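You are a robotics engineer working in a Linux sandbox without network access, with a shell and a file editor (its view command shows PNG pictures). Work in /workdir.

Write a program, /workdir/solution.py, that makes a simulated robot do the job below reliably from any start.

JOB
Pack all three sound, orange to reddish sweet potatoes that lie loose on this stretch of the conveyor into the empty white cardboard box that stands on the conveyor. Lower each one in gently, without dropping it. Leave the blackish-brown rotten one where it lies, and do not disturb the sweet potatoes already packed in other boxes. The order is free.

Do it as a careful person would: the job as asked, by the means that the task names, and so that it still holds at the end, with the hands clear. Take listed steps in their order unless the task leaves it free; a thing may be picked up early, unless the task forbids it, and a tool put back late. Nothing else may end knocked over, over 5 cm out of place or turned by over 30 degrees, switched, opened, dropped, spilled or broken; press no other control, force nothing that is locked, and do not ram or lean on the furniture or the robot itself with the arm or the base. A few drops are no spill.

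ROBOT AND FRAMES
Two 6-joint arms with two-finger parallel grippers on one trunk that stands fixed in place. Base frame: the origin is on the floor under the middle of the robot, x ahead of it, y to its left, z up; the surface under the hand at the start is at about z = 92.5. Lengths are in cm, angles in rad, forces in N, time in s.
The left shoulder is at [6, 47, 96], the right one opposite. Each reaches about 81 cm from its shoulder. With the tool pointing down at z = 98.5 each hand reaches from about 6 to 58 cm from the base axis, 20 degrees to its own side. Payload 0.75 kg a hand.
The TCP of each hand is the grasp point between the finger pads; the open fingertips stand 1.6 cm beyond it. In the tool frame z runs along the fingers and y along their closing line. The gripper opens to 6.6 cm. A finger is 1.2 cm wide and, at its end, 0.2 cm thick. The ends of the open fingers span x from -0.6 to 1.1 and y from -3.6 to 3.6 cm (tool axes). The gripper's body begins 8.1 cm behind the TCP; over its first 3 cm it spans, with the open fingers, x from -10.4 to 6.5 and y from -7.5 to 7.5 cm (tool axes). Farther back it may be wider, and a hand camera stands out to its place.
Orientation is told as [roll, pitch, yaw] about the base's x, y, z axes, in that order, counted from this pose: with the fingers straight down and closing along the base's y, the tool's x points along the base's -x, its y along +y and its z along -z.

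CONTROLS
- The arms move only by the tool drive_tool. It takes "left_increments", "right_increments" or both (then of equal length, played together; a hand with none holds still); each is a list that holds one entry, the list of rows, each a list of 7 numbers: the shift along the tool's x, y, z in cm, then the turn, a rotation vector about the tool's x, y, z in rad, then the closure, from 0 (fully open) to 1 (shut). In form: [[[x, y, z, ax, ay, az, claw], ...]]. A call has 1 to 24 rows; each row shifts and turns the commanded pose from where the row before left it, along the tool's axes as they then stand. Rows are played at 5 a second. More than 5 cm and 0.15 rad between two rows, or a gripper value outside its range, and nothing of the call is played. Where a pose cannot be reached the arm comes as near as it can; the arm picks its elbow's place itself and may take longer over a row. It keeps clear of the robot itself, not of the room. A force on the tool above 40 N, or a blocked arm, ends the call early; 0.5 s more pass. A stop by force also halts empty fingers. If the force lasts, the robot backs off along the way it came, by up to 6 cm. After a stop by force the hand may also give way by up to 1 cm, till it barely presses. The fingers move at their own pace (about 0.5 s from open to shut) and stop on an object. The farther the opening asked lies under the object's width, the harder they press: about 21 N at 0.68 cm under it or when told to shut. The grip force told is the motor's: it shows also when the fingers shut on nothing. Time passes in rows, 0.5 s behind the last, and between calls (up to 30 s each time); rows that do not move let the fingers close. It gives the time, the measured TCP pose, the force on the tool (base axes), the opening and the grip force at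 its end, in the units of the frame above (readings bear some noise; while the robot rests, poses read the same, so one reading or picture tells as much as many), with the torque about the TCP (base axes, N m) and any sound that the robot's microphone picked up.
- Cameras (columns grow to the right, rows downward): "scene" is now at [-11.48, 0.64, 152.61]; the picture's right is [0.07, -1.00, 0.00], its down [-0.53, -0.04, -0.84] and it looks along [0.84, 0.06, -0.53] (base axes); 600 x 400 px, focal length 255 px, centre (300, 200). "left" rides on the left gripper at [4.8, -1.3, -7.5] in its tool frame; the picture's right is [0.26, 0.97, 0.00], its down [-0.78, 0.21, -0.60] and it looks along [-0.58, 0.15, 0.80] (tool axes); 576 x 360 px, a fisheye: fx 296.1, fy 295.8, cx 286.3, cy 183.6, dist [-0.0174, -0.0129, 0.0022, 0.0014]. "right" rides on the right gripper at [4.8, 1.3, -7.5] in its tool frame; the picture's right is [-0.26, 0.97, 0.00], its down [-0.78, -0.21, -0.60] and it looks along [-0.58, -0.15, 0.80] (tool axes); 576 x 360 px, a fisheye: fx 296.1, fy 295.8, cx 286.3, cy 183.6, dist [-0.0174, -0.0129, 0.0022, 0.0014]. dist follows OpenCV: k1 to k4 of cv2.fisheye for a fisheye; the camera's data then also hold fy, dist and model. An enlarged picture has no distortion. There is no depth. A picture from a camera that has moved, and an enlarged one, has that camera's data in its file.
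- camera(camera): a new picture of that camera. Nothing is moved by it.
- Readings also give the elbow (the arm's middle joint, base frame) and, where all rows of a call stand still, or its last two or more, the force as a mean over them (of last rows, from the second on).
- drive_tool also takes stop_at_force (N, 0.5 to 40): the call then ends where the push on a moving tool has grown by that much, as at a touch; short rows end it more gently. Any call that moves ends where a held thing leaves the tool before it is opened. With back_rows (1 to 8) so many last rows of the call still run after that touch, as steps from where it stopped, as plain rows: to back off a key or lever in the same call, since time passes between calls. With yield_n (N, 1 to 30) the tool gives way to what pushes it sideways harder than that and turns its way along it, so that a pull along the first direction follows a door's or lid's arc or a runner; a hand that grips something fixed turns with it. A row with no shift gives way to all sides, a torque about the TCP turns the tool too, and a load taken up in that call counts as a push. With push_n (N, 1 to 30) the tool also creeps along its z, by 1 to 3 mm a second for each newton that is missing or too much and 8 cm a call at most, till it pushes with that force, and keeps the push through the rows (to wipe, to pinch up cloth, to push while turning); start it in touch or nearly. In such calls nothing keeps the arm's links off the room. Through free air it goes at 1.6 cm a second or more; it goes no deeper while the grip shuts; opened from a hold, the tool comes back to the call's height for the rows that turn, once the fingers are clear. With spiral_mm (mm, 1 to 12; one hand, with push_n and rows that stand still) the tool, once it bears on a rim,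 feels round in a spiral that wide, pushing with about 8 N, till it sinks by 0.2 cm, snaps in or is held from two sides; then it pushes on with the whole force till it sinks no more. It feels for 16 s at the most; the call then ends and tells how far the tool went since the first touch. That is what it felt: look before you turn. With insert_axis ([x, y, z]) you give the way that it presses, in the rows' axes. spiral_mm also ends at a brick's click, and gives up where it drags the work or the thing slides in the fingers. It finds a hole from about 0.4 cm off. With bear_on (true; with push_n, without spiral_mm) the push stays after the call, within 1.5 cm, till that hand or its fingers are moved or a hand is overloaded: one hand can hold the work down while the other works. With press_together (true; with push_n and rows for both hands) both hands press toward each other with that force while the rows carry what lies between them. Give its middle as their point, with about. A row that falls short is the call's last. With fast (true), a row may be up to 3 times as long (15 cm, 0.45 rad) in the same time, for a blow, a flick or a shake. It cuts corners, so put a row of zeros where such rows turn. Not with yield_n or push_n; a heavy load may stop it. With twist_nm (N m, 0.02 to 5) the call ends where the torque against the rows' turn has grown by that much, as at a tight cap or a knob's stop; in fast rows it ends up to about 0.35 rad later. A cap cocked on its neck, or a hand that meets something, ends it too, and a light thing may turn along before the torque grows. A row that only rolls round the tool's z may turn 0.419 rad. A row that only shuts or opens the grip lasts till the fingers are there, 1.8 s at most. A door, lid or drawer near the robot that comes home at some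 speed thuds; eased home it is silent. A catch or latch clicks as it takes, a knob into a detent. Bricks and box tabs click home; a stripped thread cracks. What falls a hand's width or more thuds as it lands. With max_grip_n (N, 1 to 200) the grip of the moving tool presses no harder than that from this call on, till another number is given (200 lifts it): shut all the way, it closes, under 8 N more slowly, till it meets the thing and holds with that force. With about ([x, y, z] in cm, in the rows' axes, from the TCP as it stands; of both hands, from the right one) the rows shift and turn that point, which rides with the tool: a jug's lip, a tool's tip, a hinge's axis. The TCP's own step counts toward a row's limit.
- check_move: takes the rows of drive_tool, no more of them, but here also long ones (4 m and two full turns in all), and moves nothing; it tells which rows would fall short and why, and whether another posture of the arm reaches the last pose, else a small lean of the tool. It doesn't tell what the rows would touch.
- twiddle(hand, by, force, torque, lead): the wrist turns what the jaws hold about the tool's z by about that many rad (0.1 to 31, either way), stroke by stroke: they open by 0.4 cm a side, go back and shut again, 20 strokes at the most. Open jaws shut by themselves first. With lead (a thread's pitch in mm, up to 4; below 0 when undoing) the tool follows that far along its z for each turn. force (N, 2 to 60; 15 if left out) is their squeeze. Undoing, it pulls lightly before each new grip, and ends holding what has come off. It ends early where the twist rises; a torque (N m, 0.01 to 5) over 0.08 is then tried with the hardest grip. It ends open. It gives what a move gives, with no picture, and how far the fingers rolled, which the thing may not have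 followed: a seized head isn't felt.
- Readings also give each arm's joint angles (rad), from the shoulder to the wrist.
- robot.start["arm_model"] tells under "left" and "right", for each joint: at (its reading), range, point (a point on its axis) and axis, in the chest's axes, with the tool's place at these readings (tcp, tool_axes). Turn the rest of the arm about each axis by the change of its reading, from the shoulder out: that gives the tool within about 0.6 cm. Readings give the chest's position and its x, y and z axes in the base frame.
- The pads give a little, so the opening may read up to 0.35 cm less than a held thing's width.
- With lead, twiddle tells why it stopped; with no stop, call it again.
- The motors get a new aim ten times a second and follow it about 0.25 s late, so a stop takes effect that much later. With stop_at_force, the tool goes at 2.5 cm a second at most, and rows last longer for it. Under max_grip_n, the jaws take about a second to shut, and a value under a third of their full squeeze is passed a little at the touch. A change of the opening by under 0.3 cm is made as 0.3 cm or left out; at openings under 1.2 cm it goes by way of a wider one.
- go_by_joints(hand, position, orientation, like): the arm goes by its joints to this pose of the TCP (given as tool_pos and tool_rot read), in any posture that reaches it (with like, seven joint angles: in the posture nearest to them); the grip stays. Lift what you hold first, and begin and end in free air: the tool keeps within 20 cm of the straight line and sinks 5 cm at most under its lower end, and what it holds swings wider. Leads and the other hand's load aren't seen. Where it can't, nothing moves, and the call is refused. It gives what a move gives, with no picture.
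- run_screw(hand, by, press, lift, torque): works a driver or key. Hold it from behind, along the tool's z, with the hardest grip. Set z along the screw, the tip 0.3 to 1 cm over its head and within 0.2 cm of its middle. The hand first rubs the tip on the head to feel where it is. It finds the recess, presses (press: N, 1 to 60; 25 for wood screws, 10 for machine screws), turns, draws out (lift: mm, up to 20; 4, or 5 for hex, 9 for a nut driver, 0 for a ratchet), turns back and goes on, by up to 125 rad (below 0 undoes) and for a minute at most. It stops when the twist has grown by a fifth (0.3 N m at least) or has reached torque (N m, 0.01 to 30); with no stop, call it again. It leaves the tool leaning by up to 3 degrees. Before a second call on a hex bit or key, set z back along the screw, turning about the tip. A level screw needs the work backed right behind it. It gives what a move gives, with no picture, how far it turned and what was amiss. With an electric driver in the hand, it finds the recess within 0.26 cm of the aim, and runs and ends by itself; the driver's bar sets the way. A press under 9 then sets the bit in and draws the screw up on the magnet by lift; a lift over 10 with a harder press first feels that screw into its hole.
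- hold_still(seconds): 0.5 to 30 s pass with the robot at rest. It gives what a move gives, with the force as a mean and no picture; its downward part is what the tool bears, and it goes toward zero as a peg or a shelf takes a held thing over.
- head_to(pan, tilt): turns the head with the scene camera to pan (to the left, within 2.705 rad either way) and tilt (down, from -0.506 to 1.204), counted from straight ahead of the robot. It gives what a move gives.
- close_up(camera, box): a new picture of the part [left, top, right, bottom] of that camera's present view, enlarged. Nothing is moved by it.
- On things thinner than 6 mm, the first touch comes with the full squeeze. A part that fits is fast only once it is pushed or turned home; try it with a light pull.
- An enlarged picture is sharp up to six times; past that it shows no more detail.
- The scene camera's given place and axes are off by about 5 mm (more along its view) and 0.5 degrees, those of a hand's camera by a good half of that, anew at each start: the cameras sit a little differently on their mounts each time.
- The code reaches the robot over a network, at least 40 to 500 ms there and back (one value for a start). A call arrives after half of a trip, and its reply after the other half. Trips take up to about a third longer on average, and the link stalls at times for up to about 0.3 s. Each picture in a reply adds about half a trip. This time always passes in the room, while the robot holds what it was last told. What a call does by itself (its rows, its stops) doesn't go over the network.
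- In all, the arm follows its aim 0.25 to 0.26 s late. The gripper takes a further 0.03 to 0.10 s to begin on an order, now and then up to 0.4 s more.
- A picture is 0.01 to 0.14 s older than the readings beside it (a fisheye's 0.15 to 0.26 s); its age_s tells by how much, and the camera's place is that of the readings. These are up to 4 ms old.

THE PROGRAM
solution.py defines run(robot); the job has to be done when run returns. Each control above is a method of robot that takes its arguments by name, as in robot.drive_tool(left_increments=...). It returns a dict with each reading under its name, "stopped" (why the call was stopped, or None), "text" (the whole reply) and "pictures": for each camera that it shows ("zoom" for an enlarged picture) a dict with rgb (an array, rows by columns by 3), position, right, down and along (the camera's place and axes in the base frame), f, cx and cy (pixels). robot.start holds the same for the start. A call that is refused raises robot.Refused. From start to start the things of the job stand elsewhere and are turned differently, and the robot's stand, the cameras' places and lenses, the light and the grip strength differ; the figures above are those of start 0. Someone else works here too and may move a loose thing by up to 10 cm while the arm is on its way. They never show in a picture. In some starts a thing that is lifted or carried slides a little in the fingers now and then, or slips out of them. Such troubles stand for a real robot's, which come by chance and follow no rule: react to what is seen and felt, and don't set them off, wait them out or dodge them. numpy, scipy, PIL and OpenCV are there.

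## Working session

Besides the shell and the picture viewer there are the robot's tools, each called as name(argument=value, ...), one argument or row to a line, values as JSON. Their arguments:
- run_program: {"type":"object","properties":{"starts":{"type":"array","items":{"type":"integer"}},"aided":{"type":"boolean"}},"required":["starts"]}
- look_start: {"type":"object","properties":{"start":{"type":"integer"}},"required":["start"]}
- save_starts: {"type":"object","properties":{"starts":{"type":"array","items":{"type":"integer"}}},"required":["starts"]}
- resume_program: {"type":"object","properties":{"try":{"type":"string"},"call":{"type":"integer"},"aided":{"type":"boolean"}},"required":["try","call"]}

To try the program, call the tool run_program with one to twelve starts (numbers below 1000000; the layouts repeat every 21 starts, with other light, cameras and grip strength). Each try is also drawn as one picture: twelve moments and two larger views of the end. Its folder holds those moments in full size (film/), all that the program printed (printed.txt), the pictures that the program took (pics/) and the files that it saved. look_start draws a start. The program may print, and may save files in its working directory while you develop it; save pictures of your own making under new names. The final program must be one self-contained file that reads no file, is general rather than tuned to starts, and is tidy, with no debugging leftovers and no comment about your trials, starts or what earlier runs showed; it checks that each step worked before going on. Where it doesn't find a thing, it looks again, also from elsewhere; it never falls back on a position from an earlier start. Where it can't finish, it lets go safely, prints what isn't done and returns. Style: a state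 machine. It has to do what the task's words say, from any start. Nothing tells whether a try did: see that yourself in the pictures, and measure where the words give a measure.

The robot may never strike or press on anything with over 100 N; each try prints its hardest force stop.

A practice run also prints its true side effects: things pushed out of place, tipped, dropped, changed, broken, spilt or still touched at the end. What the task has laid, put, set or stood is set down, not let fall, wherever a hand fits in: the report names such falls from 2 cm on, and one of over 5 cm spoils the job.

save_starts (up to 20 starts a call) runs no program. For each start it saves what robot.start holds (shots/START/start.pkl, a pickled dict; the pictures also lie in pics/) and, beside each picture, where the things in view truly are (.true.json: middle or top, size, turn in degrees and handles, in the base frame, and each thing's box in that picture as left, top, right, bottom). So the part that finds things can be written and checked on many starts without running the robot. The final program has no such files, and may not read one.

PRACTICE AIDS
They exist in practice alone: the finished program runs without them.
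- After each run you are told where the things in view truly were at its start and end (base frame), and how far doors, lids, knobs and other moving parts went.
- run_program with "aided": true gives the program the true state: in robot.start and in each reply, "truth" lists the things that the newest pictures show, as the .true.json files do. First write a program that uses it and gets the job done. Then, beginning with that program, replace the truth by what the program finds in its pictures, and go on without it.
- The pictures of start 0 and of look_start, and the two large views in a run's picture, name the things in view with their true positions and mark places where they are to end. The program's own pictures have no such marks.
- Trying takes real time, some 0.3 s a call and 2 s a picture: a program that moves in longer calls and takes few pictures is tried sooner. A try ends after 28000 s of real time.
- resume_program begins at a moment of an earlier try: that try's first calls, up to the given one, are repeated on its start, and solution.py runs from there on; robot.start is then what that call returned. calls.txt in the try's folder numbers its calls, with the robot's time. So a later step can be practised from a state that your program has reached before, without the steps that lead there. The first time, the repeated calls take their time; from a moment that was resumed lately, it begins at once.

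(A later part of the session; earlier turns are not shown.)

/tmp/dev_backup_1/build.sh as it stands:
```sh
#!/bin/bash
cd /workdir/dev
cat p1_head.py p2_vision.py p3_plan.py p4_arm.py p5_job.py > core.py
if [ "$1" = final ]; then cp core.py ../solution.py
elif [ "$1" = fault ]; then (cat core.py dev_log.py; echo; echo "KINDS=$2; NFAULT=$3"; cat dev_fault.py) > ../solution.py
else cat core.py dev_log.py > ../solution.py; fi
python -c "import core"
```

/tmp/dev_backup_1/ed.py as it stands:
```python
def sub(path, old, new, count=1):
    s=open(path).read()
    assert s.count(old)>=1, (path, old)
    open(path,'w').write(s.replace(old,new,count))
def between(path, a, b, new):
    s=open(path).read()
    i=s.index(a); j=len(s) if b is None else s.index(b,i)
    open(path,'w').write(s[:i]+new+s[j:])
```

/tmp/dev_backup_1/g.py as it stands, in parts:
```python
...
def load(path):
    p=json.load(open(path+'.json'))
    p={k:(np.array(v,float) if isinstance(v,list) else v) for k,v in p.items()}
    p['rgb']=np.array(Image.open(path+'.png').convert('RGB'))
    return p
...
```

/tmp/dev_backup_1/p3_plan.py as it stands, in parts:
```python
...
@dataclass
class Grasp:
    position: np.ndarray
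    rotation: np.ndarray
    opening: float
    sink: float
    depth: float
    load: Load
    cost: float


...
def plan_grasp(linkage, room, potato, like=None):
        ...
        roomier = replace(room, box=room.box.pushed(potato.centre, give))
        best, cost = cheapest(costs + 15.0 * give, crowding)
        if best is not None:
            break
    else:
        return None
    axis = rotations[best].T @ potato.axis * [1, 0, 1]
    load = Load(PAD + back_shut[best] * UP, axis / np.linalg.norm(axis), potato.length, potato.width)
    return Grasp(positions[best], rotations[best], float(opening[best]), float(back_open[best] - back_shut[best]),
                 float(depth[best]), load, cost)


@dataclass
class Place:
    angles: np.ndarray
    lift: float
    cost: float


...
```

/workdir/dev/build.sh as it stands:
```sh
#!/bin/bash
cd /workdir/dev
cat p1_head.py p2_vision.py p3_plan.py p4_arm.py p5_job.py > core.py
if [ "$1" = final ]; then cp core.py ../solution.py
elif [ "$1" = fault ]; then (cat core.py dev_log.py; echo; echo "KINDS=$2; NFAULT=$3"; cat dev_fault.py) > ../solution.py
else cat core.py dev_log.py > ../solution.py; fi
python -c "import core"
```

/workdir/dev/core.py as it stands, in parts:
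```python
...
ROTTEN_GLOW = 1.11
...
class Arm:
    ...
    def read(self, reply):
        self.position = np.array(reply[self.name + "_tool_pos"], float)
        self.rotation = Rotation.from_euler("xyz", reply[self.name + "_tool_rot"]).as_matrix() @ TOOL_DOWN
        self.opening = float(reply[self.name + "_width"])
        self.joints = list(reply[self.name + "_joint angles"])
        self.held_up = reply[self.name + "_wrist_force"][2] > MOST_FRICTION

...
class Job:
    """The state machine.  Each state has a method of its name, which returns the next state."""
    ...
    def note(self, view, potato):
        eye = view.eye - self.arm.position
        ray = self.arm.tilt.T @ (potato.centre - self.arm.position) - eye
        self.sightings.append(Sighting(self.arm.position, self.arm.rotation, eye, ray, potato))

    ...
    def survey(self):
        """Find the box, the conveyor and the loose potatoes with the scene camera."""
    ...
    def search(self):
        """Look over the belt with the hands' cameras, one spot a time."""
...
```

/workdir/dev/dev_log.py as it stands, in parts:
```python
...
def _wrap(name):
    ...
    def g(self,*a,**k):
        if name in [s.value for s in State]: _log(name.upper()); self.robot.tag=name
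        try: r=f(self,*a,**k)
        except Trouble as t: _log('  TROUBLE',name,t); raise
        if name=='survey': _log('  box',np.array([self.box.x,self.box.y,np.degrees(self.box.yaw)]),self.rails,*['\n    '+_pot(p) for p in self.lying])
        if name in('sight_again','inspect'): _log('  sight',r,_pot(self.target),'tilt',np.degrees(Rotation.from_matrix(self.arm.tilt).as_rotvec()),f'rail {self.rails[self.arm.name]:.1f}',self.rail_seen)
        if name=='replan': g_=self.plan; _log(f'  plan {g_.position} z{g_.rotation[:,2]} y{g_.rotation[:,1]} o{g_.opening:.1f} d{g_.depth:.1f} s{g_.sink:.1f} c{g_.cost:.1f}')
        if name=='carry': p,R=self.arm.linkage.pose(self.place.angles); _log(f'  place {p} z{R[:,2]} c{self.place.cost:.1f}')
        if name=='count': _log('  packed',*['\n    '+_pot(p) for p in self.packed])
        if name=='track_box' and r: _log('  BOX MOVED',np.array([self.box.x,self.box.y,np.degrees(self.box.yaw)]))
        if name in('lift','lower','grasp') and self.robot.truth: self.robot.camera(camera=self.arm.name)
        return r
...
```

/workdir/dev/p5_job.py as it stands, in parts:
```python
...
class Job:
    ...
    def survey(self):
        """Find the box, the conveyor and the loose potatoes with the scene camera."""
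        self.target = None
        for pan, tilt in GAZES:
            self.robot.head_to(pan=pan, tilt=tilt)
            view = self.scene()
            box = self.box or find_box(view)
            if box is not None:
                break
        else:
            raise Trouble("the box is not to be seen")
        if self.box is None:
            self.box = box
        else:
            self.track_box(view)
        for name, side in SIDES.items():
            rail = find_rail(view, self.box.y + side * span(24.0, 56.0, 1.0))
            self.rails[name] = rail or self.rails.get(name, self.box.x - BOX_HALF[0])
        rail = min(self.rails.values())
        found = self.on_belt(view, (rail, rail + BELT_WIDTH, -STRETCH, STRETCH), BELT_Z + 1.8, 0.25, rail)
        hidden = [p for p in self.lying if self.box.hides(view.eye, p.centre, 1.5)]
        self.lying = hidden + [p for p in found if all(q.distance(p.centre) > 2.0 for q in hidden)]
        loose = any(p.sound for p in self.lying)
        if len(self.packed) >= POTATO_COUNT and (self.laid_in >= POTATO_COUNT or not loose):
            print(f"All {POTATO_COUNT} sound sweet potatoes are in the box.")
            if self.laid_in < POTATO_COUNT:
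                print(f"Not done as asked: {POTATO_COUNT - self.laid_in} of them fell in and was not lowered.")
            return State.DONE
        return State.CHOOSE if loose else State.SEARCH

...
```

```bash
cd /workdir/dev; ./build.sh
```

```text
(no output)
```

run_program(
  starts=[300,301,302,303,304,305,306,307,308,309,310,311],
)

```text
start 300: the program ran to its end; ended at 149 s after 95 calls; force stops 0; side effects: none; picture: runs/018_start300/film.png
truly, at the start (base frame, cm): sweet potato middle [45.2, -34.4, 94.1], turned -117.0 degrees; empty sweet potato box middle [48.2, -5.0, 100.3], turned 90.0 degrees; sweet potato middle [47.1, 37.0, 94.4], turned 110.0 degrees; sweet potato middle [52.8, 24.6, 94.4], turned 131.0 degrees; rotten sweet potato middle [81.0, 25.3, 94.1], turned -82.0 degrees
truly, at the end (base frame, cm): sweet potato middle [47.7, -11.3, 95.2], turned -136.0 degrees; empty sweet potato box middle [48.2, -5.0, 100.3], turned 90.0 degrees; sweet potato middle [46.4, 4.2, 95.4], turned 131.0 degrees; sweet potato middle [54.9, -1.8, 95.8], turned 168.0 degrees; rotten sweet potato middle [81.0, 25.3, 94.1], turned -82.0 degrees
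All 3 sound sweet potatoes are in the box.

start 301: the program ran to its end; ended at 165 s after 100 calls; force stops 0; side effects: none; picture: runs/018_start301/film.png
truly, at the start (base frame, cm): sweet potato middle [41.9, -29.8, 94.1], turned -142.0 degrees; empty sweet potato box middle [48.2, 0.0, 100.3], turned 90.0 degrees; sweet potato middle [42.8, 30.0, 94.4], turned -95.0 degrees; sweet potato middle [52.8, 29.6, 94.4], turned 131.0 degrees
truly, at the end (base frame, cm): sweet potato middle [45.1, -8.3, 95.1], turned -133.0 degrees; empty sweet potato box middle [48.2, 0.0, 100.3], turned 90.0 degrees; sweet potato middle [52.3, 8.4, 95.7], turned 131.0 degrees; sweet potato middle [43.8, 9.1, 95.3], turned -47.0 degrees; rotten sweet potato middle [71.0, 17.5, 94.1], turned 163.0 degrees
All 3 sound sweet potatoes are in the box.

start 302: the program ran to its end; ended at 156 s after 100 calls; force stops 0; side effects: none; picture: runs/018_start302/film.png
truly, at the start (base frame, cm): sweet potato middle [40.8, -39.4, 94.1], turned -43.0 degrees; empty sweet potato box middle [48.2, 0.0, 100.3], turned 90.0 degrees; sweet potato middle [37.9, 37.5, 94.4], turned 101.0 degrees; sweet potato middle [52.8, 29.6, 94.4], turned 131.0 degrees; rotten sweet potato middle [75.7, 35.2, 94.1], turned 28.0 degrees
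truly, at the end (base frame, cm): sweet potato middle [46.5, -9.2, 95.1], turned 45.0 degrees; empty sweet potato box middle [48.2, 0.0, 100.3], turned 90.0 degrees; sweet potato middle [53.5, 6.0, 95.7], turned 134.0 degrees; sweet potato middle [46.3, 6.6, 95.4], turned -46.0 degrees; rotten sweet potato middle [75.7, 35.2, 94.1], turned 28.0 degrees
All 3 sound sweet potatoes are in the box.

start 303: the program ran to its end; ended at 162 s after 102 calls; force stops 0; side effects: none; picture: runs/018_start303/film.png
truly, at the start (base frame, cm): sweet potato middle [43.2, -36.8, 94.1], turned -166.0 degrees; empty sweet potato box middle [43.2, 5.0, 100.3], turned 90.0 degrees; sweet potato middle [34.2, 31.4, 94.4], turned 110.0 degrees; sweet potato middle [47.8, 34.6, 94.4], turned 131.0 degrees; rotten sweet potato middle [72.8, 41.4, 94.1], turned -128.0 degrees
truly, at the end (base frame, cm): sweet potato middle [41.8, -2.6, 95.1], turned -136.0 degrees; empty sweet potato box middle [43.2, 5.0, 100.3], turned 90.0 degrees; sweet potato middle [40.7, 12.7, 95.4], turned -46.0 degrees; sweet potato middle [49.1, 12.0, 95.8], turned -135.0 degrees; rotten sweet potato middle [72.8, 41.4, 94.1], turned -128.0 degrees
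All 3 sound sweet potatoes are in the box.

start 304: the program ran to its end; ended at 180 s after 103 calls; force stops 0; side effects: none; picture: runs/018_start304/film.png
truly, at the start (base frame, cm): sweet potato middle [57.7, -29.2, 94.1], turned -104.0 degrees; empty sweet potato box middle [53.2, 5.0, 100.3], turned 90.0 degrees; sweet potato middle [44.4, 35.5, 94.4], turned -78.0 degrees; sweet potato middle [57.8, 34.6, 94.4], turned 131.0 degrees
truly, at the end (base frame, cm): sweet potato middle [54.5, -2.9, 95.3], turned -74.0 degrees; empty sweet potato box middle [53.1, 5.0, 100.3], turned 90.0 degrees; sweet potato middle [59.4, 12.8, 95.8], turned 134.0 degrees; sweet potato middle [49.9, 12.8, 95.4], turned 139.0 degrees; rotten sweet potato middle [80.1, 19.9, 94.1], turned -55.0 degrees
All 3 sound sweet potatoes are in the box.

start 305: the program ran to its end; ended at 139 s after 99 calls; force stops 0; side effects: none; picture: runs/018_start305/film.png
truly, at the start (base frame, cm): sweet potato middle [47.7, -35.1, 94.1], turned -9.0 degrees; empty sweet potato box middle [53.2, 0.0, 100.3], turned 90.0 degrees; sweet potato middle [48.0, 38.0, 94.4], turned 117.0 degrees; sweet potato middle [57.8, 29.6, 94.4], turned 131.0 degrees; rotten sweet potato middle [92.7, 22.1, 94.1], turned 16.0 degrees
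truly, at the end (base frame, cm): sweet potato middle [51.6, -6.7, 95.1], turned 48.0 degrees; empty sweet potato box middle [53.2, 0.0, 100.3], turned 90.0 degrees; sweet potato middle [50.4, 7.7, 95.3], turned 138.0 degrees; sweet potato middle [58.3, 3.3, 95.9], turned 144.0 degrees; rotten sweet potato middle [92.7, 22.1, 94.1], turned 16.0 degrees
All 3 sound sweet potatoes are in the box.

start 306: the program ran to its end; ended at 144 s after 99 calls; force stops 0; side effects: none; picture: runs/018_start306/film.png
truly, at the start (base frame, cm): sweet potato middle [50.4, -42.4, 94.1], turned 146.0 degrees; empty sweet potato box middle [48.2, -5.0, 100.3], turned 90.0 degrees; sweet potato middle [38.9, 36.4, 94.4], turned -35.0 degrees; sweet potato middle [52.8, 24.6, 94.4], turned 131.0 degrees; rotten sweet potato middle [74.7, 17.8, 94.1], turned -67.0 degrees
truly, at the end (base frame, cm): sweet potato middle [44.1, -15.9, 95.0], turned -133.0 degrees; empty sweet potato box middle [48.2, -5.0, 100.3], turned 90.0 degrees; sweet potato middle [45.5, 2.7, 95.3], turned -44.0 degrees; sweet potato middle [53.5, 0.4, 95.8], turned -39.0 degrees; rotten sweet potato middle [74.7, 17.8, 94.1], turned -67.0 degrees
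All 3 sound sweet potatoes are in the box.

start 307: the program ran to its end; ended at 181 s after 102 calls; force stops 0; side effects: none; picture: runs/018_start307/film.png
truly, at the start (base frame, cm): sweet potato middle [37.7, -23.5, 94.1], turned 17.0 degrees; empty sweet potato box middle [43.2, 5.0, 100.3], turned 90.0 degrees; sweet potato middle [39.0, 43.8, 94.4], turned -6.0 degrees; sweet potato middle [47.8, 34.6, 94.4], turned 131.0 degrees; rotten sweet potato middle [67.7, 38.6, 94.1], turned -23.0 degrees
truly, at the end (base frame, cm): sweet potato middle [44.0, -4.5, 95.2], turned 45.0 degrees; empty sweet potato box middle [43.2, 5.0, 100.3], turned 90.0 degrees; sweet potato middle [39.7, 13.4, 95.3], turned -47.0 degrees; sweet potato middle [45.6, 13.0, 95.6], turned 136.0 degrees; rotten sweet potato middle [67.7, 38.6, 94.1], turned -23.0 degrees
All 3 sound sweet potatoes are in the box.

start 308: the program ran to its end; ended at 176 s after 94 calls; force stops 0; side effects: none; picture: runs/018_start308/film.png
truly, at the start (base frame, cm): sweet potato middle [47.6, -34.8, 94.1], turned 102.0 degrees; empty sweet potato box middle [48.2, 0.0, 100.3], turned 90.0 degrees; sweet potato middle [39.1, 41.2, 94.4], turned 13.0 degrees; sweet potato middle [52.8, 29.6, 94.4], turned 131.0 degrees
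truly, at the end (base frame, cm): sweet potato middle [46.5, -9.0, 95.1], turned 45.0 degrees; empty sweet potato box middle [48.2, 0.0, 100.3], turned 90.0 degrees; sweet potato middle [54.3, 3.8, 95.8], turned -48.0 degrees; sweet potato middle [46.4, 6.1, 95.4], turned -40.0 degrees; rotten sweet potato middle [79.1, 17.6, 94.1], turned 158.0 degrees
All 3 sound sweet potatoes are in the box.

start 309: the program ran to its end; ended at 154 s after 101 calls; force stops 0; side effects: none; picture: runs/018_start309/film.png
truly, at the start (base frame, cm): sweet potato middle [42.8, -42.5, 94.1], turned -109.0 degrees; empty sweet potato box middle [43.2, -5.0, 100.3], turned 90.0 degrees; sweet potato middle [35.7, 35.3, 94.4], turned 56.0 degrees; sweet potato middle [47.8, 24.6, 94.4], turned 131.0 degrees; rotten sweet potato middle [83.6, 22.3, 94.1], turned 63.0 degrees
truly, at the end (base frame, cm): sweet potato middle [39.4, -15.3, 95.0], turned -134.0 degrees; empty sweet potato box middle [43.2, -5.0, 100.3], turned 90.0 degrees; sweet potato middle [41.3, 3.5, 95.4], turned -44.0 degrees; sweet potato middle [48.8, 2.1, 95.8], turned -37.0 degrees; rotten sweet potato middle [83.6, 22.3, 94.1], turned 63.0 degrees
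All 3 sound sweet potatoes are in the box.

start 310: the program ran to its end; ended at 141 s after 93 calls; force stops 0; side effects: none; picture: runs/018_start310/film.png
truly, at the start (base frame, cm): sweet potato middle [39.0, -34.2, 94.1], turned -161.0 degrees; empty sweet potato box middle [43.2, 0.0, 100.3], turned 90.0 degrees; sweet potato middle [34.4, 36.3, 94.4], turned 112.0 degrees; sweet potato middle [47.8, 29.6, 94.4], turned 131.0 degrees
truly, at the end (base frame, cm): sweet potato middle [42.2, -10.3, 95.2], turned -134.0 degrees; empty sweet potato box middle [43.2, 0.0, 100.3], turned 90.0 degrees; sweet potato middle [38.9, 4.1, 95.3], turned 178.0 degrees; sweet potato middle [45.8, 8.0, 95.6], turned -90.0 degrees; rotten sweet potato middle [74.8, 20.6, 94.1], turned -167.0 degrees
All 3 sound sweet potatoes are in the box.

start 311: the program ran to its end; ended at 145 s after 107 calls; force stops 0; side effects: none; picture: runs/018_start311/film.png
truly, at the start (base frame, cm): sweet potato middle [51.6, -34.6, 94.1], turned 82.0 degrees; empty sweet potato box middle [48.2, 5.0, 100.3], turned 90.0 degrees; sweet potato middle [38.2, 36.3, 94.4], turned -77.0 degrees; sweet potato middle [52.8, 34.6, 94.4], turned 131.0 degrees
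truly, at the end (base frame, cm): sweet potato middle [48.1, -0.2, 95.2], turned 95.0 degrees; empty sweet potato box middle [48.0, 4.9, 100.3], turned 90.0 degrees; sweet potato middle [45.7, 14.8, 95.4], turned 129.0 degrees; sweet potato middle [55.1, 11.9, 95.8], turned 135.0 degrees; rotten sweet potato middle [71.3, 22.4, 94.1], turned -14.0 degrees
All 3 sound sweet potatoes are in the box.
```

```bash
cd /workdir/dev; python summ.py '018_*' | cut -c1-200; cat > t23.py <<'E'
"""margins over traces: glow of sound / rotten, widths, plan costs"""
import glob,re,sys,numpy as np
G=[];R=[];C=[];P=[];FD=[]
for f in sum([sorted(glob.glob(f'/workdir/runs/{a}/trace.txt')) for a in sys.argv[1:]],[]):
    name=f.split('/')[-2];L=open(f).read().split('\n');state='';n=0
    for l in L:
        if l and l[0]!=' ':
            if state=='LOWER': FD.append((n,name))
            state=l;n=0
        if state=='LOWER' and ' 1r ' in l: n+=1
        m=re.search(r'\[\s*(\S+)\s+(\S+)\s+(\S+?)\s*\] y(\S+) (\S+)x(\S+) s(-?[\d.]+)',l)
        if m and state!='COUNT':
            x,g=float(m[1]),float(m[7])
            (R if x>63 else G).append((g,name,state,l.strip()[:60]))
        m=re.search(r'plan .* c(\S+)$',l)
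        if m: C.append((float(m[1]),name))
        m=re.search(r'place .* c(\S+)$',l)
        if m: P.append((float(m[1]),name))
print('sound lowest');[print(' ',g) for g in sorted(G)[:4]]
print('rotten highest');[print(' ',g) for g in sorted(R)[-3:]]
print('plan',sorted(C)[-4:]);print('place',sorted(P)[-4:]);print('feel steps',np.bincount([f[0] for f in FD]))
E
python t23.py '018_*'
```

```text
018_start300 I A I A I A
018_start301 I A I A I A
018_start302 I A I A I A
018_start303 I I A I A I A
018_start304 I A I A I A
018_start305 I A I A I A
018_start306 I A I A I A
018_start307 I A I A I I A
018_start308 I A I A I A
018_start309 I A I A I A
018_start310 I A I A I A
018_start311 I I A I A I A
sound lowest
  (0.18, '018_start300', 'SURVEY', '[ 45.6  -34.75  94.3 ] y56 9.5x3.6 s0.18*')
  (0.22, '018_start301', 'SURVEY', '[ 41.94 -29.78  94.3 ] y-144 11.9x3.8 s0.22*')
  (0.24, '018_start304', 'SURVEY', '[ 58.41 -29.02  94.3 ] y77 13.7x3.7 s0.24')
  (0.3, '018_start310', 'SURVEY', '[ 40.03 -34.35  94.3 ] y-161 13.3x3.7 s0.30')
rotten highest
  (-0.23, '018_start303', 'SURVEY', '[75.36 43.36 94.3 ] y48 8.5x3.7 s-0.23')
  (-0.23, '018_start303', 'SURVEY', '[75.38 43.37 94.3 ] y48 8.5x3.7 s-0.23')
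  (-0.21, '018_start303', 'SURVEY', '[75.36 43.37 94.3 ] y48 8.5x3.7 s-0.21')
plan [(1.8, '018_start302'), (2.0, '018_start307'), (2.4, '018_start311'), (2.6, '018_start307')]
place [(2.0, '018_start305'), (3.5, '018_start306'), (4.2, '018_start300'), (5.6, '018_start304')]
feel steps [ 0  0  0  1  5  8  7 10  4  1]
```

View /workdir/runs/018_start311/film.png

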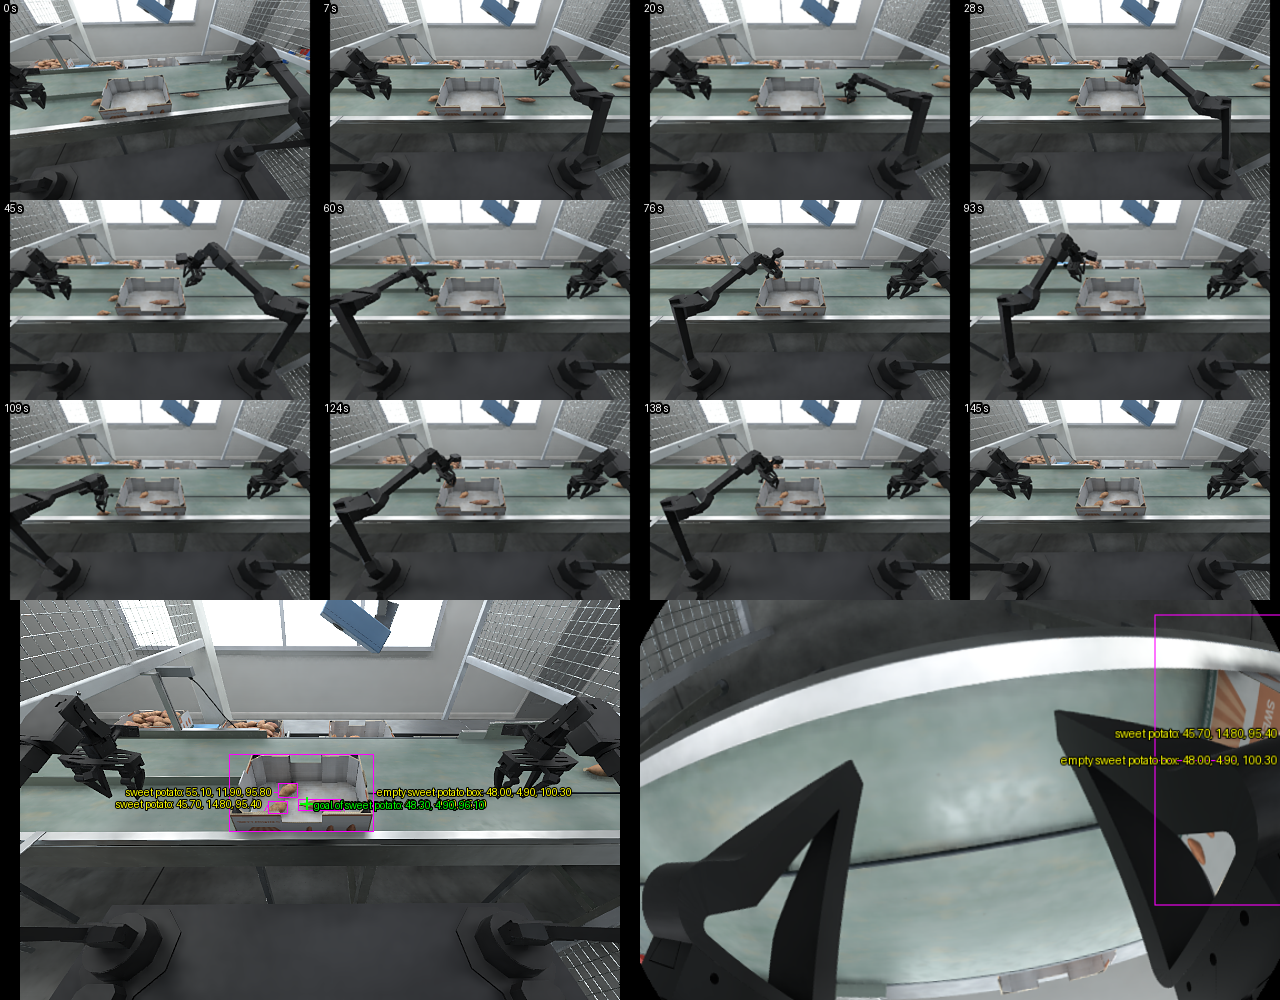

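save_starts(
  starts=[4000,4001,4002,4003,4004,4005,4006,4007,4008,4009,4010,4011,4012,4013,4014,4015,4016,4017,4018,4019],
)

```text
shots/4000: start.pkl, pics/000_scene.true.json, pics/000_right.true.json, pics/000_left.true.json
shots/4001: start.pkl, pics/000_scene.true.json, pics/000_right.true.json, pics/000_left.true.json
shots/4002: start.pkl, pics/000_scene.true.json, pics/000_right.true.json, pics/000_left.true.json
shots/4003: start.pkl, pics/000_scene.true.json, pics/000_right.true.json, pics/000_left.true.json
shots/4004: start.pkl, pics/000_scene.true.json, pics/000_right.true.json, pics/000_left.true.json
shots/4005: start.pkl, pics/000_scene.true.json, pics/000_right.true.json, pics/000_left.true.json
shots/4006: start.pkl, pics/000_scene.true.json, pics/000_right.true.json, pics/000_left.true.json
shots/4007: start.pkl, pics/000_scene.true.json, pics/000_right.true.json, pics/000_left.true.json
shots/4008: start.pkl, pics/000_scene.true.json, pics/000_right.true.json, pics/000_left.true.json
shots/4009: start.pkl, pics/000_scene.true.json, pics/000_right.true.json, pics/000_left.true.json
shots/4010: start.pkl, pics/000_scene.true.json, pics/000_right.true.json, pics/000_left.true.json
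shots/4011: start.pkl, pics/000_scene.true.json, pics/000_right.true.json, pics/000_left.true.json
shots/4012: start.pkl, pics/000_scene.true.json, pics/000_right.true.json, pics/000_left.true.json
shots/4013: start.pkl, pics/000_scene.true.json, pics/000_right.true.json, pics/000_left.true.json
shots/4014: start.pkl, pics/000_scene.true.json, pics/000_right.true.json, pics/000_left.true.json
shots/4015: start.pkl, pics/000_scene.true.json, pics/000_right.true.json, pics/000_left.true.json
shots/4016: start.pkl, pics/000_scene.true.json, pics/000_right.true.json, pics/000_left.true.json
shots/4017: start.pkl, pics/000_scene.true.json, pics/000_right.true.json, pics/000_left.true.json
shots/4018: start.pkl, pics/000_scene.true.json, pics/000_right.true.json, pics/000_left.true.json
shots/4019: start.pkl, pics/000_scene.true.json, pics/000_right.true.json, pics/000_left.true.json
```

```bash
cd /workdir/dev; ls ../shots/4000 ../shots/4000/pics; head -c 700 ../shots/4000/pics/*scene*.true.json
```

```text
../shots/4000:
pics
start.pkl

../shots/4000/pics:
000_left.json
000_left.png
000_left.true.json
000_right.json
000_right.png
000_right.true.json
000_scene.json
000_scene.png
000_scene.true.json
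{"time_s": 0.0, "things": [{"name": "sweet potato", "centre": [57.7, -29.2, 94.1], "size": [15.0, 3.8, 3.2], "yaw": -104.0, "tilt": 0, "foot_top_z": [92.5, 95.7], "box": [353, 206, 397, 216]}, {"name": "empty sweet potato box", "centre": [53.2, 5.0, 100.3], "size": [40.0, 30.0, 14.3], "yaw": 90.0, "tilt": 3, "foot_top_z": [92.5, 108.2], "box": [198, 166, 349, 249]}, {"name": "sweet potato", "centre": [44.4, 35.5, 94.4], "size": [8.5, 4.6, 3.8], "yaw": -78.0, "tilt": 0, "foot_top_z": [92.5, 96.3], "box": [163, 236, 193, 250]}, {"name": "sweet potato", "centre": [57.8, 34.6, 94.4], "size": [8.8, 4.5, 3.9], "yaw": 131.0, "tilt": 0, "foot_top_z": [92.5, 96.4], "box": [182, 207, 205, 221]}]}
```

```bash
cd /workdir/dev; tail -3 ../solution.py; ls ../shots | wc -l; cat > t24.py <<'E'
"""survey + arm setup on saved starts, against the truth"""
import sys,glob,pickle,json,numpy as np,core
from core import *
np.set_printoptions(precision=1,suppress=True,linewidth=200)
class R:
    class Refused(Exception): pass
    def __init__(s,st): s.start=st
    def head_to(s,**k): return s.start
    def camera(s,camera): return s.start
S=[];X=[];B=[]
for d in sorted(sum([glob.glob('/workdir/shots/'+a) for a in sys.argv[1:]],[])):
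    st=pickle.load(open(d+'/start.pkl','rb'));T=json.load(open(d+'/pics/000_scene.true.json'))['things']
    J=Job(R(st));note=[]
    try: J.survey()
    except Trouble as t: print(d,t);continue
    b=[t for t in T if 'box' in t['name']][0]['centre'];e=np.array([J.box.x-b[0],J.box.y-b[1],np.degrees(J.box.yaw)]);B.append(e)
    if np.abs(e).max()>3: note.append(f'box {e}')
    for n,a in J.arms.items():
        if not a.mount_shift.any(): note.append('noshift '+n)
        if abs(J.rails[n]-(b[0]-16))>3: note.append(f'rail {n} {J.rails[n]-b[0]:.1f}')
    used=set()
    for t in T:
        if 'box' in t['name']: continue
        m=[(np.linalg.norm(p.centre-t['centre']),i) for i,p in enumerate(J.lying)]
        if not m or min(m)[0]>5:
            if 'rotten' not in t['name']: note.append(f"missed {t['centre']}")
            continue
        p=J.lying[min(m)[1]];used.add(min(m)[1]);(X if 'rotten' in t['name'] else S).append(p.glow-ROTTEN_GLOW)
        if p.sound==('rotten' in t['name']): note.append(f"class {t['name']} {p.glow-ROTTEN_GLOW:.2f}")
    for i,p in enumerate(J.lying):
        if i not in used and (p.sound or p.centre[0]<62): note.append(f'extra {p.centre} {p.length:.1f}x{p.width:.1f} g{p.glow-ROTTEN_GLOW:.2f}')
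    if note: print(d.split('/')[-1],st['head pan, tilt'],*note)
print(len(B),'box err max',np.abs(B).max(0),'sound',np.sort(S)[:5].round(2).tolist(),'rotten',np.sort(X)[-5:].round(2).tolist())
E
python t24.py '40*'
```

```text
def run(robot):
    global JOB
    JOB=Job(_Proxy(robot)); JOB.run()
41
20 box err max [2.1 1.1 0.8] sound [0.24, 0.26, 0.29, 0.29, 0.32] rotten [-0.3, -0.29, -0.28, -0.23, -0.21]
```

save_starts(
  starts=[4020,4021,4022,4023,4024,4025,4026,4027,4028,4029,4030,4031,4032,4033,4034,4035,4036,4037,4038,4039],
)

```text
shots/4020: start.pkl, pics/000_scene.true.json, pics/000_right.true.json, pics/000_left.true.json
shots/4021: start.pkl, pics/000_scene.true.json, pics/000_right.true.json, pics/000_left.true.json
shots/4022: start.pkl, pics/000_scene.true.json, pics/000_right.true.json, pics/000_left.true.json
shots/4023: start.pkl, pics/000_scene.true.json, pics/000_right.true.json, pics/000_left.true.json
shots/4024: start.pkl, pics/000_scene.true.json, pics/000_right.true.json, pics/000_left.true.json
shots/4025: start.pkl, pics/000_scene.true.json, pics/000_right.true.json, pics/000_left.true.json
shots/4026: start.pkl, pics/000_scene.true.json, pics/000_right.true.json, pics/000_left.true.json
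shots/4027: start.pkl, pics/000_scene.true.json, pics/000_right.true.json, pics/000_left.true.json
shots/4028: start.pkl, pics/000_scene.true.json, pics/000_right.true.json, pics/000_left.true.json
shots/4029: start.pkl, pics/000_scene.true.json, pics/000_right.true.json, pics/000_left.true.json
shots/4030: start.pkl, pics/000_scene.true.json, pics/000_right.true.json, pics/000_left.true.json
shots/4031: start.pkl, pics/000_scene.true.json, pics/000_right.true.json, pics/000_left.true.json
shots/4032: start.pkl, pics/000_scene.true.json, pics/000_right.true.json, pics/000_left.true.json
shots/4033: start.pkl, pics/000_scene.true.json, pics/000_right.true.json, pics/000_left.true.json
shots/4034: start.pkl, pics/000_scene.true.json, pics/000_right.true.json, pics/000_left.true.json
shots/4035: start.pkl, pics/000_scene.true.json, pics/000_right.true.json, pics/000_left.true.json
shots/4036: start.pkl, pics/000_scene.true.json, pics/000_right.true.json, pics/000_left.true.json
shots/4037: start.pkl, pics/000_scene.true.json, pics/000_right.true.json, pics/000_left.true.json
shots/4038: start.pkl, pics/000_scene.true.json, pics/000_right.true.json, pics/000_left.true.json
shots/4039: start.pkl, pics/000_scene.true.json, pics/000_right.true.json, pics/000_left.true.json
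```

save_starts(
  starts=[4040,4041,4042,4043,4044,4045,4046,4047,4048,4049,4050,4051,4052,4053,4054,4055,4056,4057,4058,4059],
)

```text
shots/4040: start.pkl, pics/000_scene.true.json, pics/000_right.true.json, pics/000_left.true.json
shots/4041: start.pkl, pics/000_scene.true.json, pics/000_right.true.json, pics/000_left.true.json
shots/4042: start.pkl, pics/000_scene.true.json, pics/000_right.true.json, pics/000_left.true.json
shots/4043: start.pkl, pics/000_scene.true.json, pics/000_right.true.json, pics/000_left.true.json
shots/4044: start.pkl, pics/000_scene.true.json, pics/000_right.true.json, pics/000_left.true.json
shots/4045: start.pkl, pics/000_scene.true.json, pics/000_right.true.json, pics/000_left.true.json
shots/4046: start.pkl, pics/000_scene.true.json, pics/000_right.true.json, pics/000_left.true.json
shots/4047: start.pkl, pics/000_scene.true.json, pics/000_right.true.json, pics/000_left.true.json
shots/4048: start.pkl, pics/000_scene.true.json, pics/000_right.true.json, pics/000_left.true.json
shots/4049: start.pkl, pics/000_scene.true.json, pics/000_right.true.json, pics/000_left.true.json
shots/4050: start.pkl, pics/000_scene.true.json, pics/000_right.true.json, pics/000_left.true.json
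shots/4051: start.pkl, pics/000_scene.true.json, pics/000_right.true.json, pics/000_left.true.json
shots/4052: start.pkl, pics/000_scene.true.json, pics/000_right.true.json, pics/000_left.true.json
shots/4053: start.pkl, pics/000_scene.true.json, pics/000_right.true.json, pics/000_left.true.json
shots/4054: start.pkl, pics/000_scene.true.json, pics/000_right.true.json, pics/000_left.true.json
shots/4055: start.pkl, pics/000_scene.true.json, pics/000_right.true.json, pics/000_left.true.json
shots/4056: start.pkl, pics/000_scene.true.json, pics/000_right.true.json, pics/000_left.true.json
shots/4057: start.pkl, pics/000_scene.true.json, pics/000_right.true.json, pics/000_left.true.json
shots/4058: start.pkl, pics/000_scene.true.json, pics/000_right.true.json, pics/000_left.true.json
shots/4059: start.pkl, pics/000_scene.true.json, pics/000_right.true.json, pics/000_left.true.json
```

save_starts(
  starts=[4060,4061,4062,4063,4064,4065,4066,4067,4068,4069,4070,4071,4072,4073,4074,4075,4076,4077,4078,4079],
)

```text
shots/4060: start.pkl, pics/000_scene.true.json, pics/000_right.true.json, pics/000_left.true.json
shots/4061: start.pkl, pics/000_scene.true.json, pics/000_right.true.json, pics/000_left.true.json
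shots/4062: start.pkl, pics/000_scene.true.json, pics/000_right.true.json, pics/000_left.true.json
shots/4063: start.pkl, pics/000_scene.true.json, pics/000_right.true.json, pics/000_left.true.json
shots/4064: start.pkl, pics/000_scene.true.json, pics/000_right.true.json, pics/000_left.true.json
shots/4065: start.pkl, pics/000_scene.true.json, pics/000_right.true.json, pics/000_left.true.json
shots/4066: start.pkl, pics/000_scene.true.json, pics/000_right.true.json, pics/000_left.true.json
shots/4067: start.pkl, pics/000_scene.true.json, pics/000_right.true.json, pics/000_left.true.json
shots/4068: start.pkl, pics/000_scene.true.json, pics/000_right.true.json, pics/000_left.true.json
shots/4069: start.pkl, pics/000_scene.true.json, pics/000_right.true.json, pics/000_left.true.json
shots/4070: start.pkl, pics/000_scene.true.json, pics/000_right.true.json, pics/000_left.true.json
shots/4071: start.pkl, pics/000_scene.true.json, pics/000_right.true.json, pics/000_left.true.json
shots/4072: start.pkl, pics/000_scene.true.json, pics/000_right.true.json, pics/000_left.true.json
shots/4073: start.pkl, pics/000_scene.true.json, pics/000_right.true.json, pics/000_left.true.json
shots/4074: start.pkl, pics/000_scene.true.json, pics/000_right.true.json, pics/000_left.true.json
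shots/4075: start.pkl, pics/000_scene.true.json, pics/000_right.true.json, pics/000_left.true.json
shots/4076: start.pkl, pics/000_scene.true.json, pics/000_right.true.json, pics/000_left.true.json
shots/4077: start.pkl, pics/000_scene.true.json, pics/000_right.true.json, pics/000_left.true.json
shots/4078: start.pkl, pics/000_scene.true.json, pics/000_right.true.json, pics/000_left.true.json
shots/4079: start.pkl, pics/000_scene.true.json, pics/000_right.true.json, pics/000_left.true.json
```

save_starts(
  starts=[4080,4081,4082,4083,4084,4085,4086,4087,4088,4089,4090,4091,4092,4093,4094,4095,4096,4097,4098,4099],
)

```text
shots/4080: start.pkl, pics/000_scene.true.json, pics/000_right.true.json, pics/000_left.true.json
shots/4081: start.pkl, pics/000_scene.true.json, pics/000_right.true.json, pics/000_left.true.json
shots/4082: start.pkl, pics/000_scene.true.json, pics/000_right.true.json, pics/000_left.true.json
shots/4083: start.pkl, pics/000_scene.true.json, pics/000_right.true.json, pics/000_left.true.json
shots/4084: start.pkl, pics/000_scene.true.json, pics/000_right.true.json, pics/000_left.true.json
shots/4085: start.pkl, pics/000_scene.true.json, pics/000_right.true.json, pics/000_left.true.json
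shots/4086: start.pkl, pics/000_scene.true.json, pics/000_right.true.json, pics/000_left.true.json
shots/4087: start.pkl, pics/000_scene.true.json, pics/000_right.true.json, pics/000_left.true.json
shots/4088: start.pkl, pics/000_scene.true.json, pics/000_right.true.json, pics/000_left.true.json
shots/4089: start.pkl, pics/000_scene.true.json, pics/000_right.true.json, pics/000_left.true.json
shots/4090: start.pkl, pics/000_scene.true.json, pics/000_right.true.json, pics/000_left.true.json
shots/4091: start.pkl, pics/000_scene.true.json, pics/000_right.true.json, pics/000_left.true.json
shots/4092: start.pkl, pics/000_scene.true.json, pics/000_right.true.json, pics/000_left.true.json
shots/4093: start.pkl, pics/000_scene.true.json, pics/000_right.true.json, pics/000_left.true.json
shots/4094: start.pkl, pics/000_scene.true.json, pics/000_right.true.json, pics/000_left.true.json
shots/4095: start.pkl, pics/000_scene.true.json, pics/000_right.true.json, pics/000_left.true.json
shots/4096: start.pkl, pics/000_scene.true.json, pics/000_right.true.json, pics/000_left.true.json
shots/4097: start.pkl, pics/000_scene.true.json, pics/000_right.true.json, pics/000_left.true.json
shots/4098: start.pkl, pics/000_scene.true.json, pics/000_right.true.json, pics/000_left.true.json
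shots/4099: start.pkl, pics/000_scene.true.json, pics/000_right.true.json, pics/000_left.true.json
```

```bash
cd /workdir/dev; time python t24.py '40[2-9]*'
```

```text
80 box err max [2.7 1.2 1.5] sound [0.17, 0.18, 0.22, 0.24, 0.25] rotten [-0.22, -0.22, -0.2, -0.19, -0.18]
real	0m51.645s
user	0m48.523s
sys	0m3.085s
```

```bash
cd /workdir/dev; python - <<'E'
import glob,ast,re,collections
fs=sorted(glob.glob('p[1-5]_*.py'))
for f in fs:
    s=open(f).read().rstrip('\n')+('\n' if f==fs[-1] else '\n\n\n'); open(f,'w').write(s)
src=''.join(open(f).read() for f in fs)
t=ast.parse(src)
defs=[n.name for n in ast.walk(t) if isinstance(n,(ast.FunctionDef,ast.ClassDef))]
names={n.id for n in ast.walk(t) if isinstance(n,ast.Name) and isinstance(n.ctx,ast.Store)}
loads=collections.Counter([n.id for n in ast.walk(t) if isinstance(n,ast.Name) and isinstance(n.ctx,ast.Load)]+[n.attr for n in ast.walk(t) if isinstance(n,ast.Attribute) and isinstance(n.ctx,ast.Load)])
print('unused defs',[d for d in defs if not loads[d]])
print('unused names',[d for d in names if not loads[d]])
print('unused attrs',{n.attr for n in ast.walk(t) if isinstance(n,ast.Attribute) and isinstance(n.ctx,ast.Store) and not loads[n.attr]})
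for fn in ast.walk(t):
    if isinstance(fn,ast.FunctionDef):
        st={n.id for n in ast.walk(fn) if isinstance(n,ast.Name) and isinstance(n.ctx,ast.Store)}|{a.arg for a in fn.args.args}
        ld={n.id for n in ast.walk(fn) if isinstance(n,ast.Name) and isinstance(n.ctx,ast.Load)}
        u=st-ld-{'_','self'}
        if u: print(fn.name,u)
print([ (i+1,len(l)) for i,l in enumerate(src.split('\n')) if len(l)>120 or l!=l.rstrip()])
print([l.strip() for l in src.split('\n') if '#' in l])
E
grep -n "\.depth\|sink" p*.py | cut -c1-140
```

```text
unused defs ['__init__', '__init__', '__init__', '__init__', 'survey', 'search', 'inspect', 'approach', 'descend', 'grasp', 'carry', 'lower', 'release', 'retire', 'recover', 'give_up']
unused names ['_']
unused attrs set()
[]
['# The conveyor runs along y.  Its parts are placed from the inner face of the near rail.', '# The box: half sizes, wall height, and the slope at which it rides on the cord.', '# The gripper, in its tool frame.', '# A potato: its height over its width, its least width, the least area that it covers,', '# and the glow (brightness over the belt plus three times orangeness) below which it is rotten.', '# ---------------------------------------------------------------- things', '# ---------------------------------------------------------------- vision', '# Where red is clipped, it is taken to lie as far over green as green does over blue.', '# ---------------------------------------------------------------- planning', "# The hand comes in a little from its camera's side, so that the potato stays in the picture.", '# The box is light: it gives way to a finger that has to get in between it and the potato.', '# ---------------------------------------------------------------- arms', '# Friction alone can hold the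 tool for a step or two, so an early stall has to last longer.', '# ---------------------------------------------------------------- the job', "# Where a hand looks for a potato: so far beyond the rail, and so far to its side of the box's middle.", '# ---- what is known', "# Some of the box's foot is let through, so that a potato lying against it is seen whole.", '# ---- moves', '# ---- states', "# From this height the hand's tilt shifts all that it sees alike."]
p3_plan.py:185:    sink: float
p5_job.py:325:        if plan.sink > 0.2:
p5_job.py:327:            arm.step_to(plan.position + plan.sink * plan.rotation[:, 2], pace=0.5)
```

```bash
cd /workdir/dev; python - <<'E'
from ed import *
sub('p3_plan.py','''class Grasp:
    position''','''class Grasp:
    """Where the open fingers go; once nearly shut, they can sink so much deeper."""

    position''')
sub('p3_plan.py','    depth: float\n','')
sub('p3_plan.py','''    return Grasp(positions[best], rotations[best], float(opening[best]), float(back_open[best] - back_shut[best]),
                 float(depth[best]), load, cost)''','''    sink = float(back_open[best] - back_shut[best])
    return Grasp(positions[best], rotations[best], float(opening[best]), sink, load, cost)''')
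sub('p3_plan.py','''class Place:
    angles''','''class Place:
    """The posture for letting go, and the swing about the shoulder that raises it over the box's rim."""

    angles''')
sub('p5_job.py','of them fell in and was not lowered.','of them fell in instead of being lowered.')
sub('dev_log.py',' d{g_.depth:.1f}',' d0')
E
./build.sh final; grep -n "trace\|pickle\|open(" ../solution.py; wc -l ../solution.py; awk 'length>120' ../solution.py; tail -32 ../solution.py
```

```text
1374 ../solution.py
            if self.sightings:
                self.lying.append(self.target)
        if self.box is None:
            return State.SURVEY
        self.loosen()
        self.get_clear()
        self.target = None
        if lost or len(self.packed) < self.laid_in:
            return State.COUNT
        arm.set_fingers(FULL_OPENING)
        return State.RETIRE

    def give_up(self):
        """Put a potato that is still held back where it was taken, clear the hand and tell what is left undone."""
        arm = self.arm
        print(f"Not done: only {len(self.packed)} of {POTATO_COUNT} sound sweet potatoes were seen in the box.")
        if self.holding:
            self.get_clear()
            self.travel(arm.linkage.angles(*self.before_grasp(APPROACH)))
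            for back in (4.2, 1.5, 0.6):
                self.come_to(back)
            arm.feel_down(self.plan.position[2])
        self.load = None
        self.loosen()
        if not arm.at_home:
            self.get_clear()
            self.travel(arm.home)
        return State.DONE


def run(robot):
    Job(robot).run()
```

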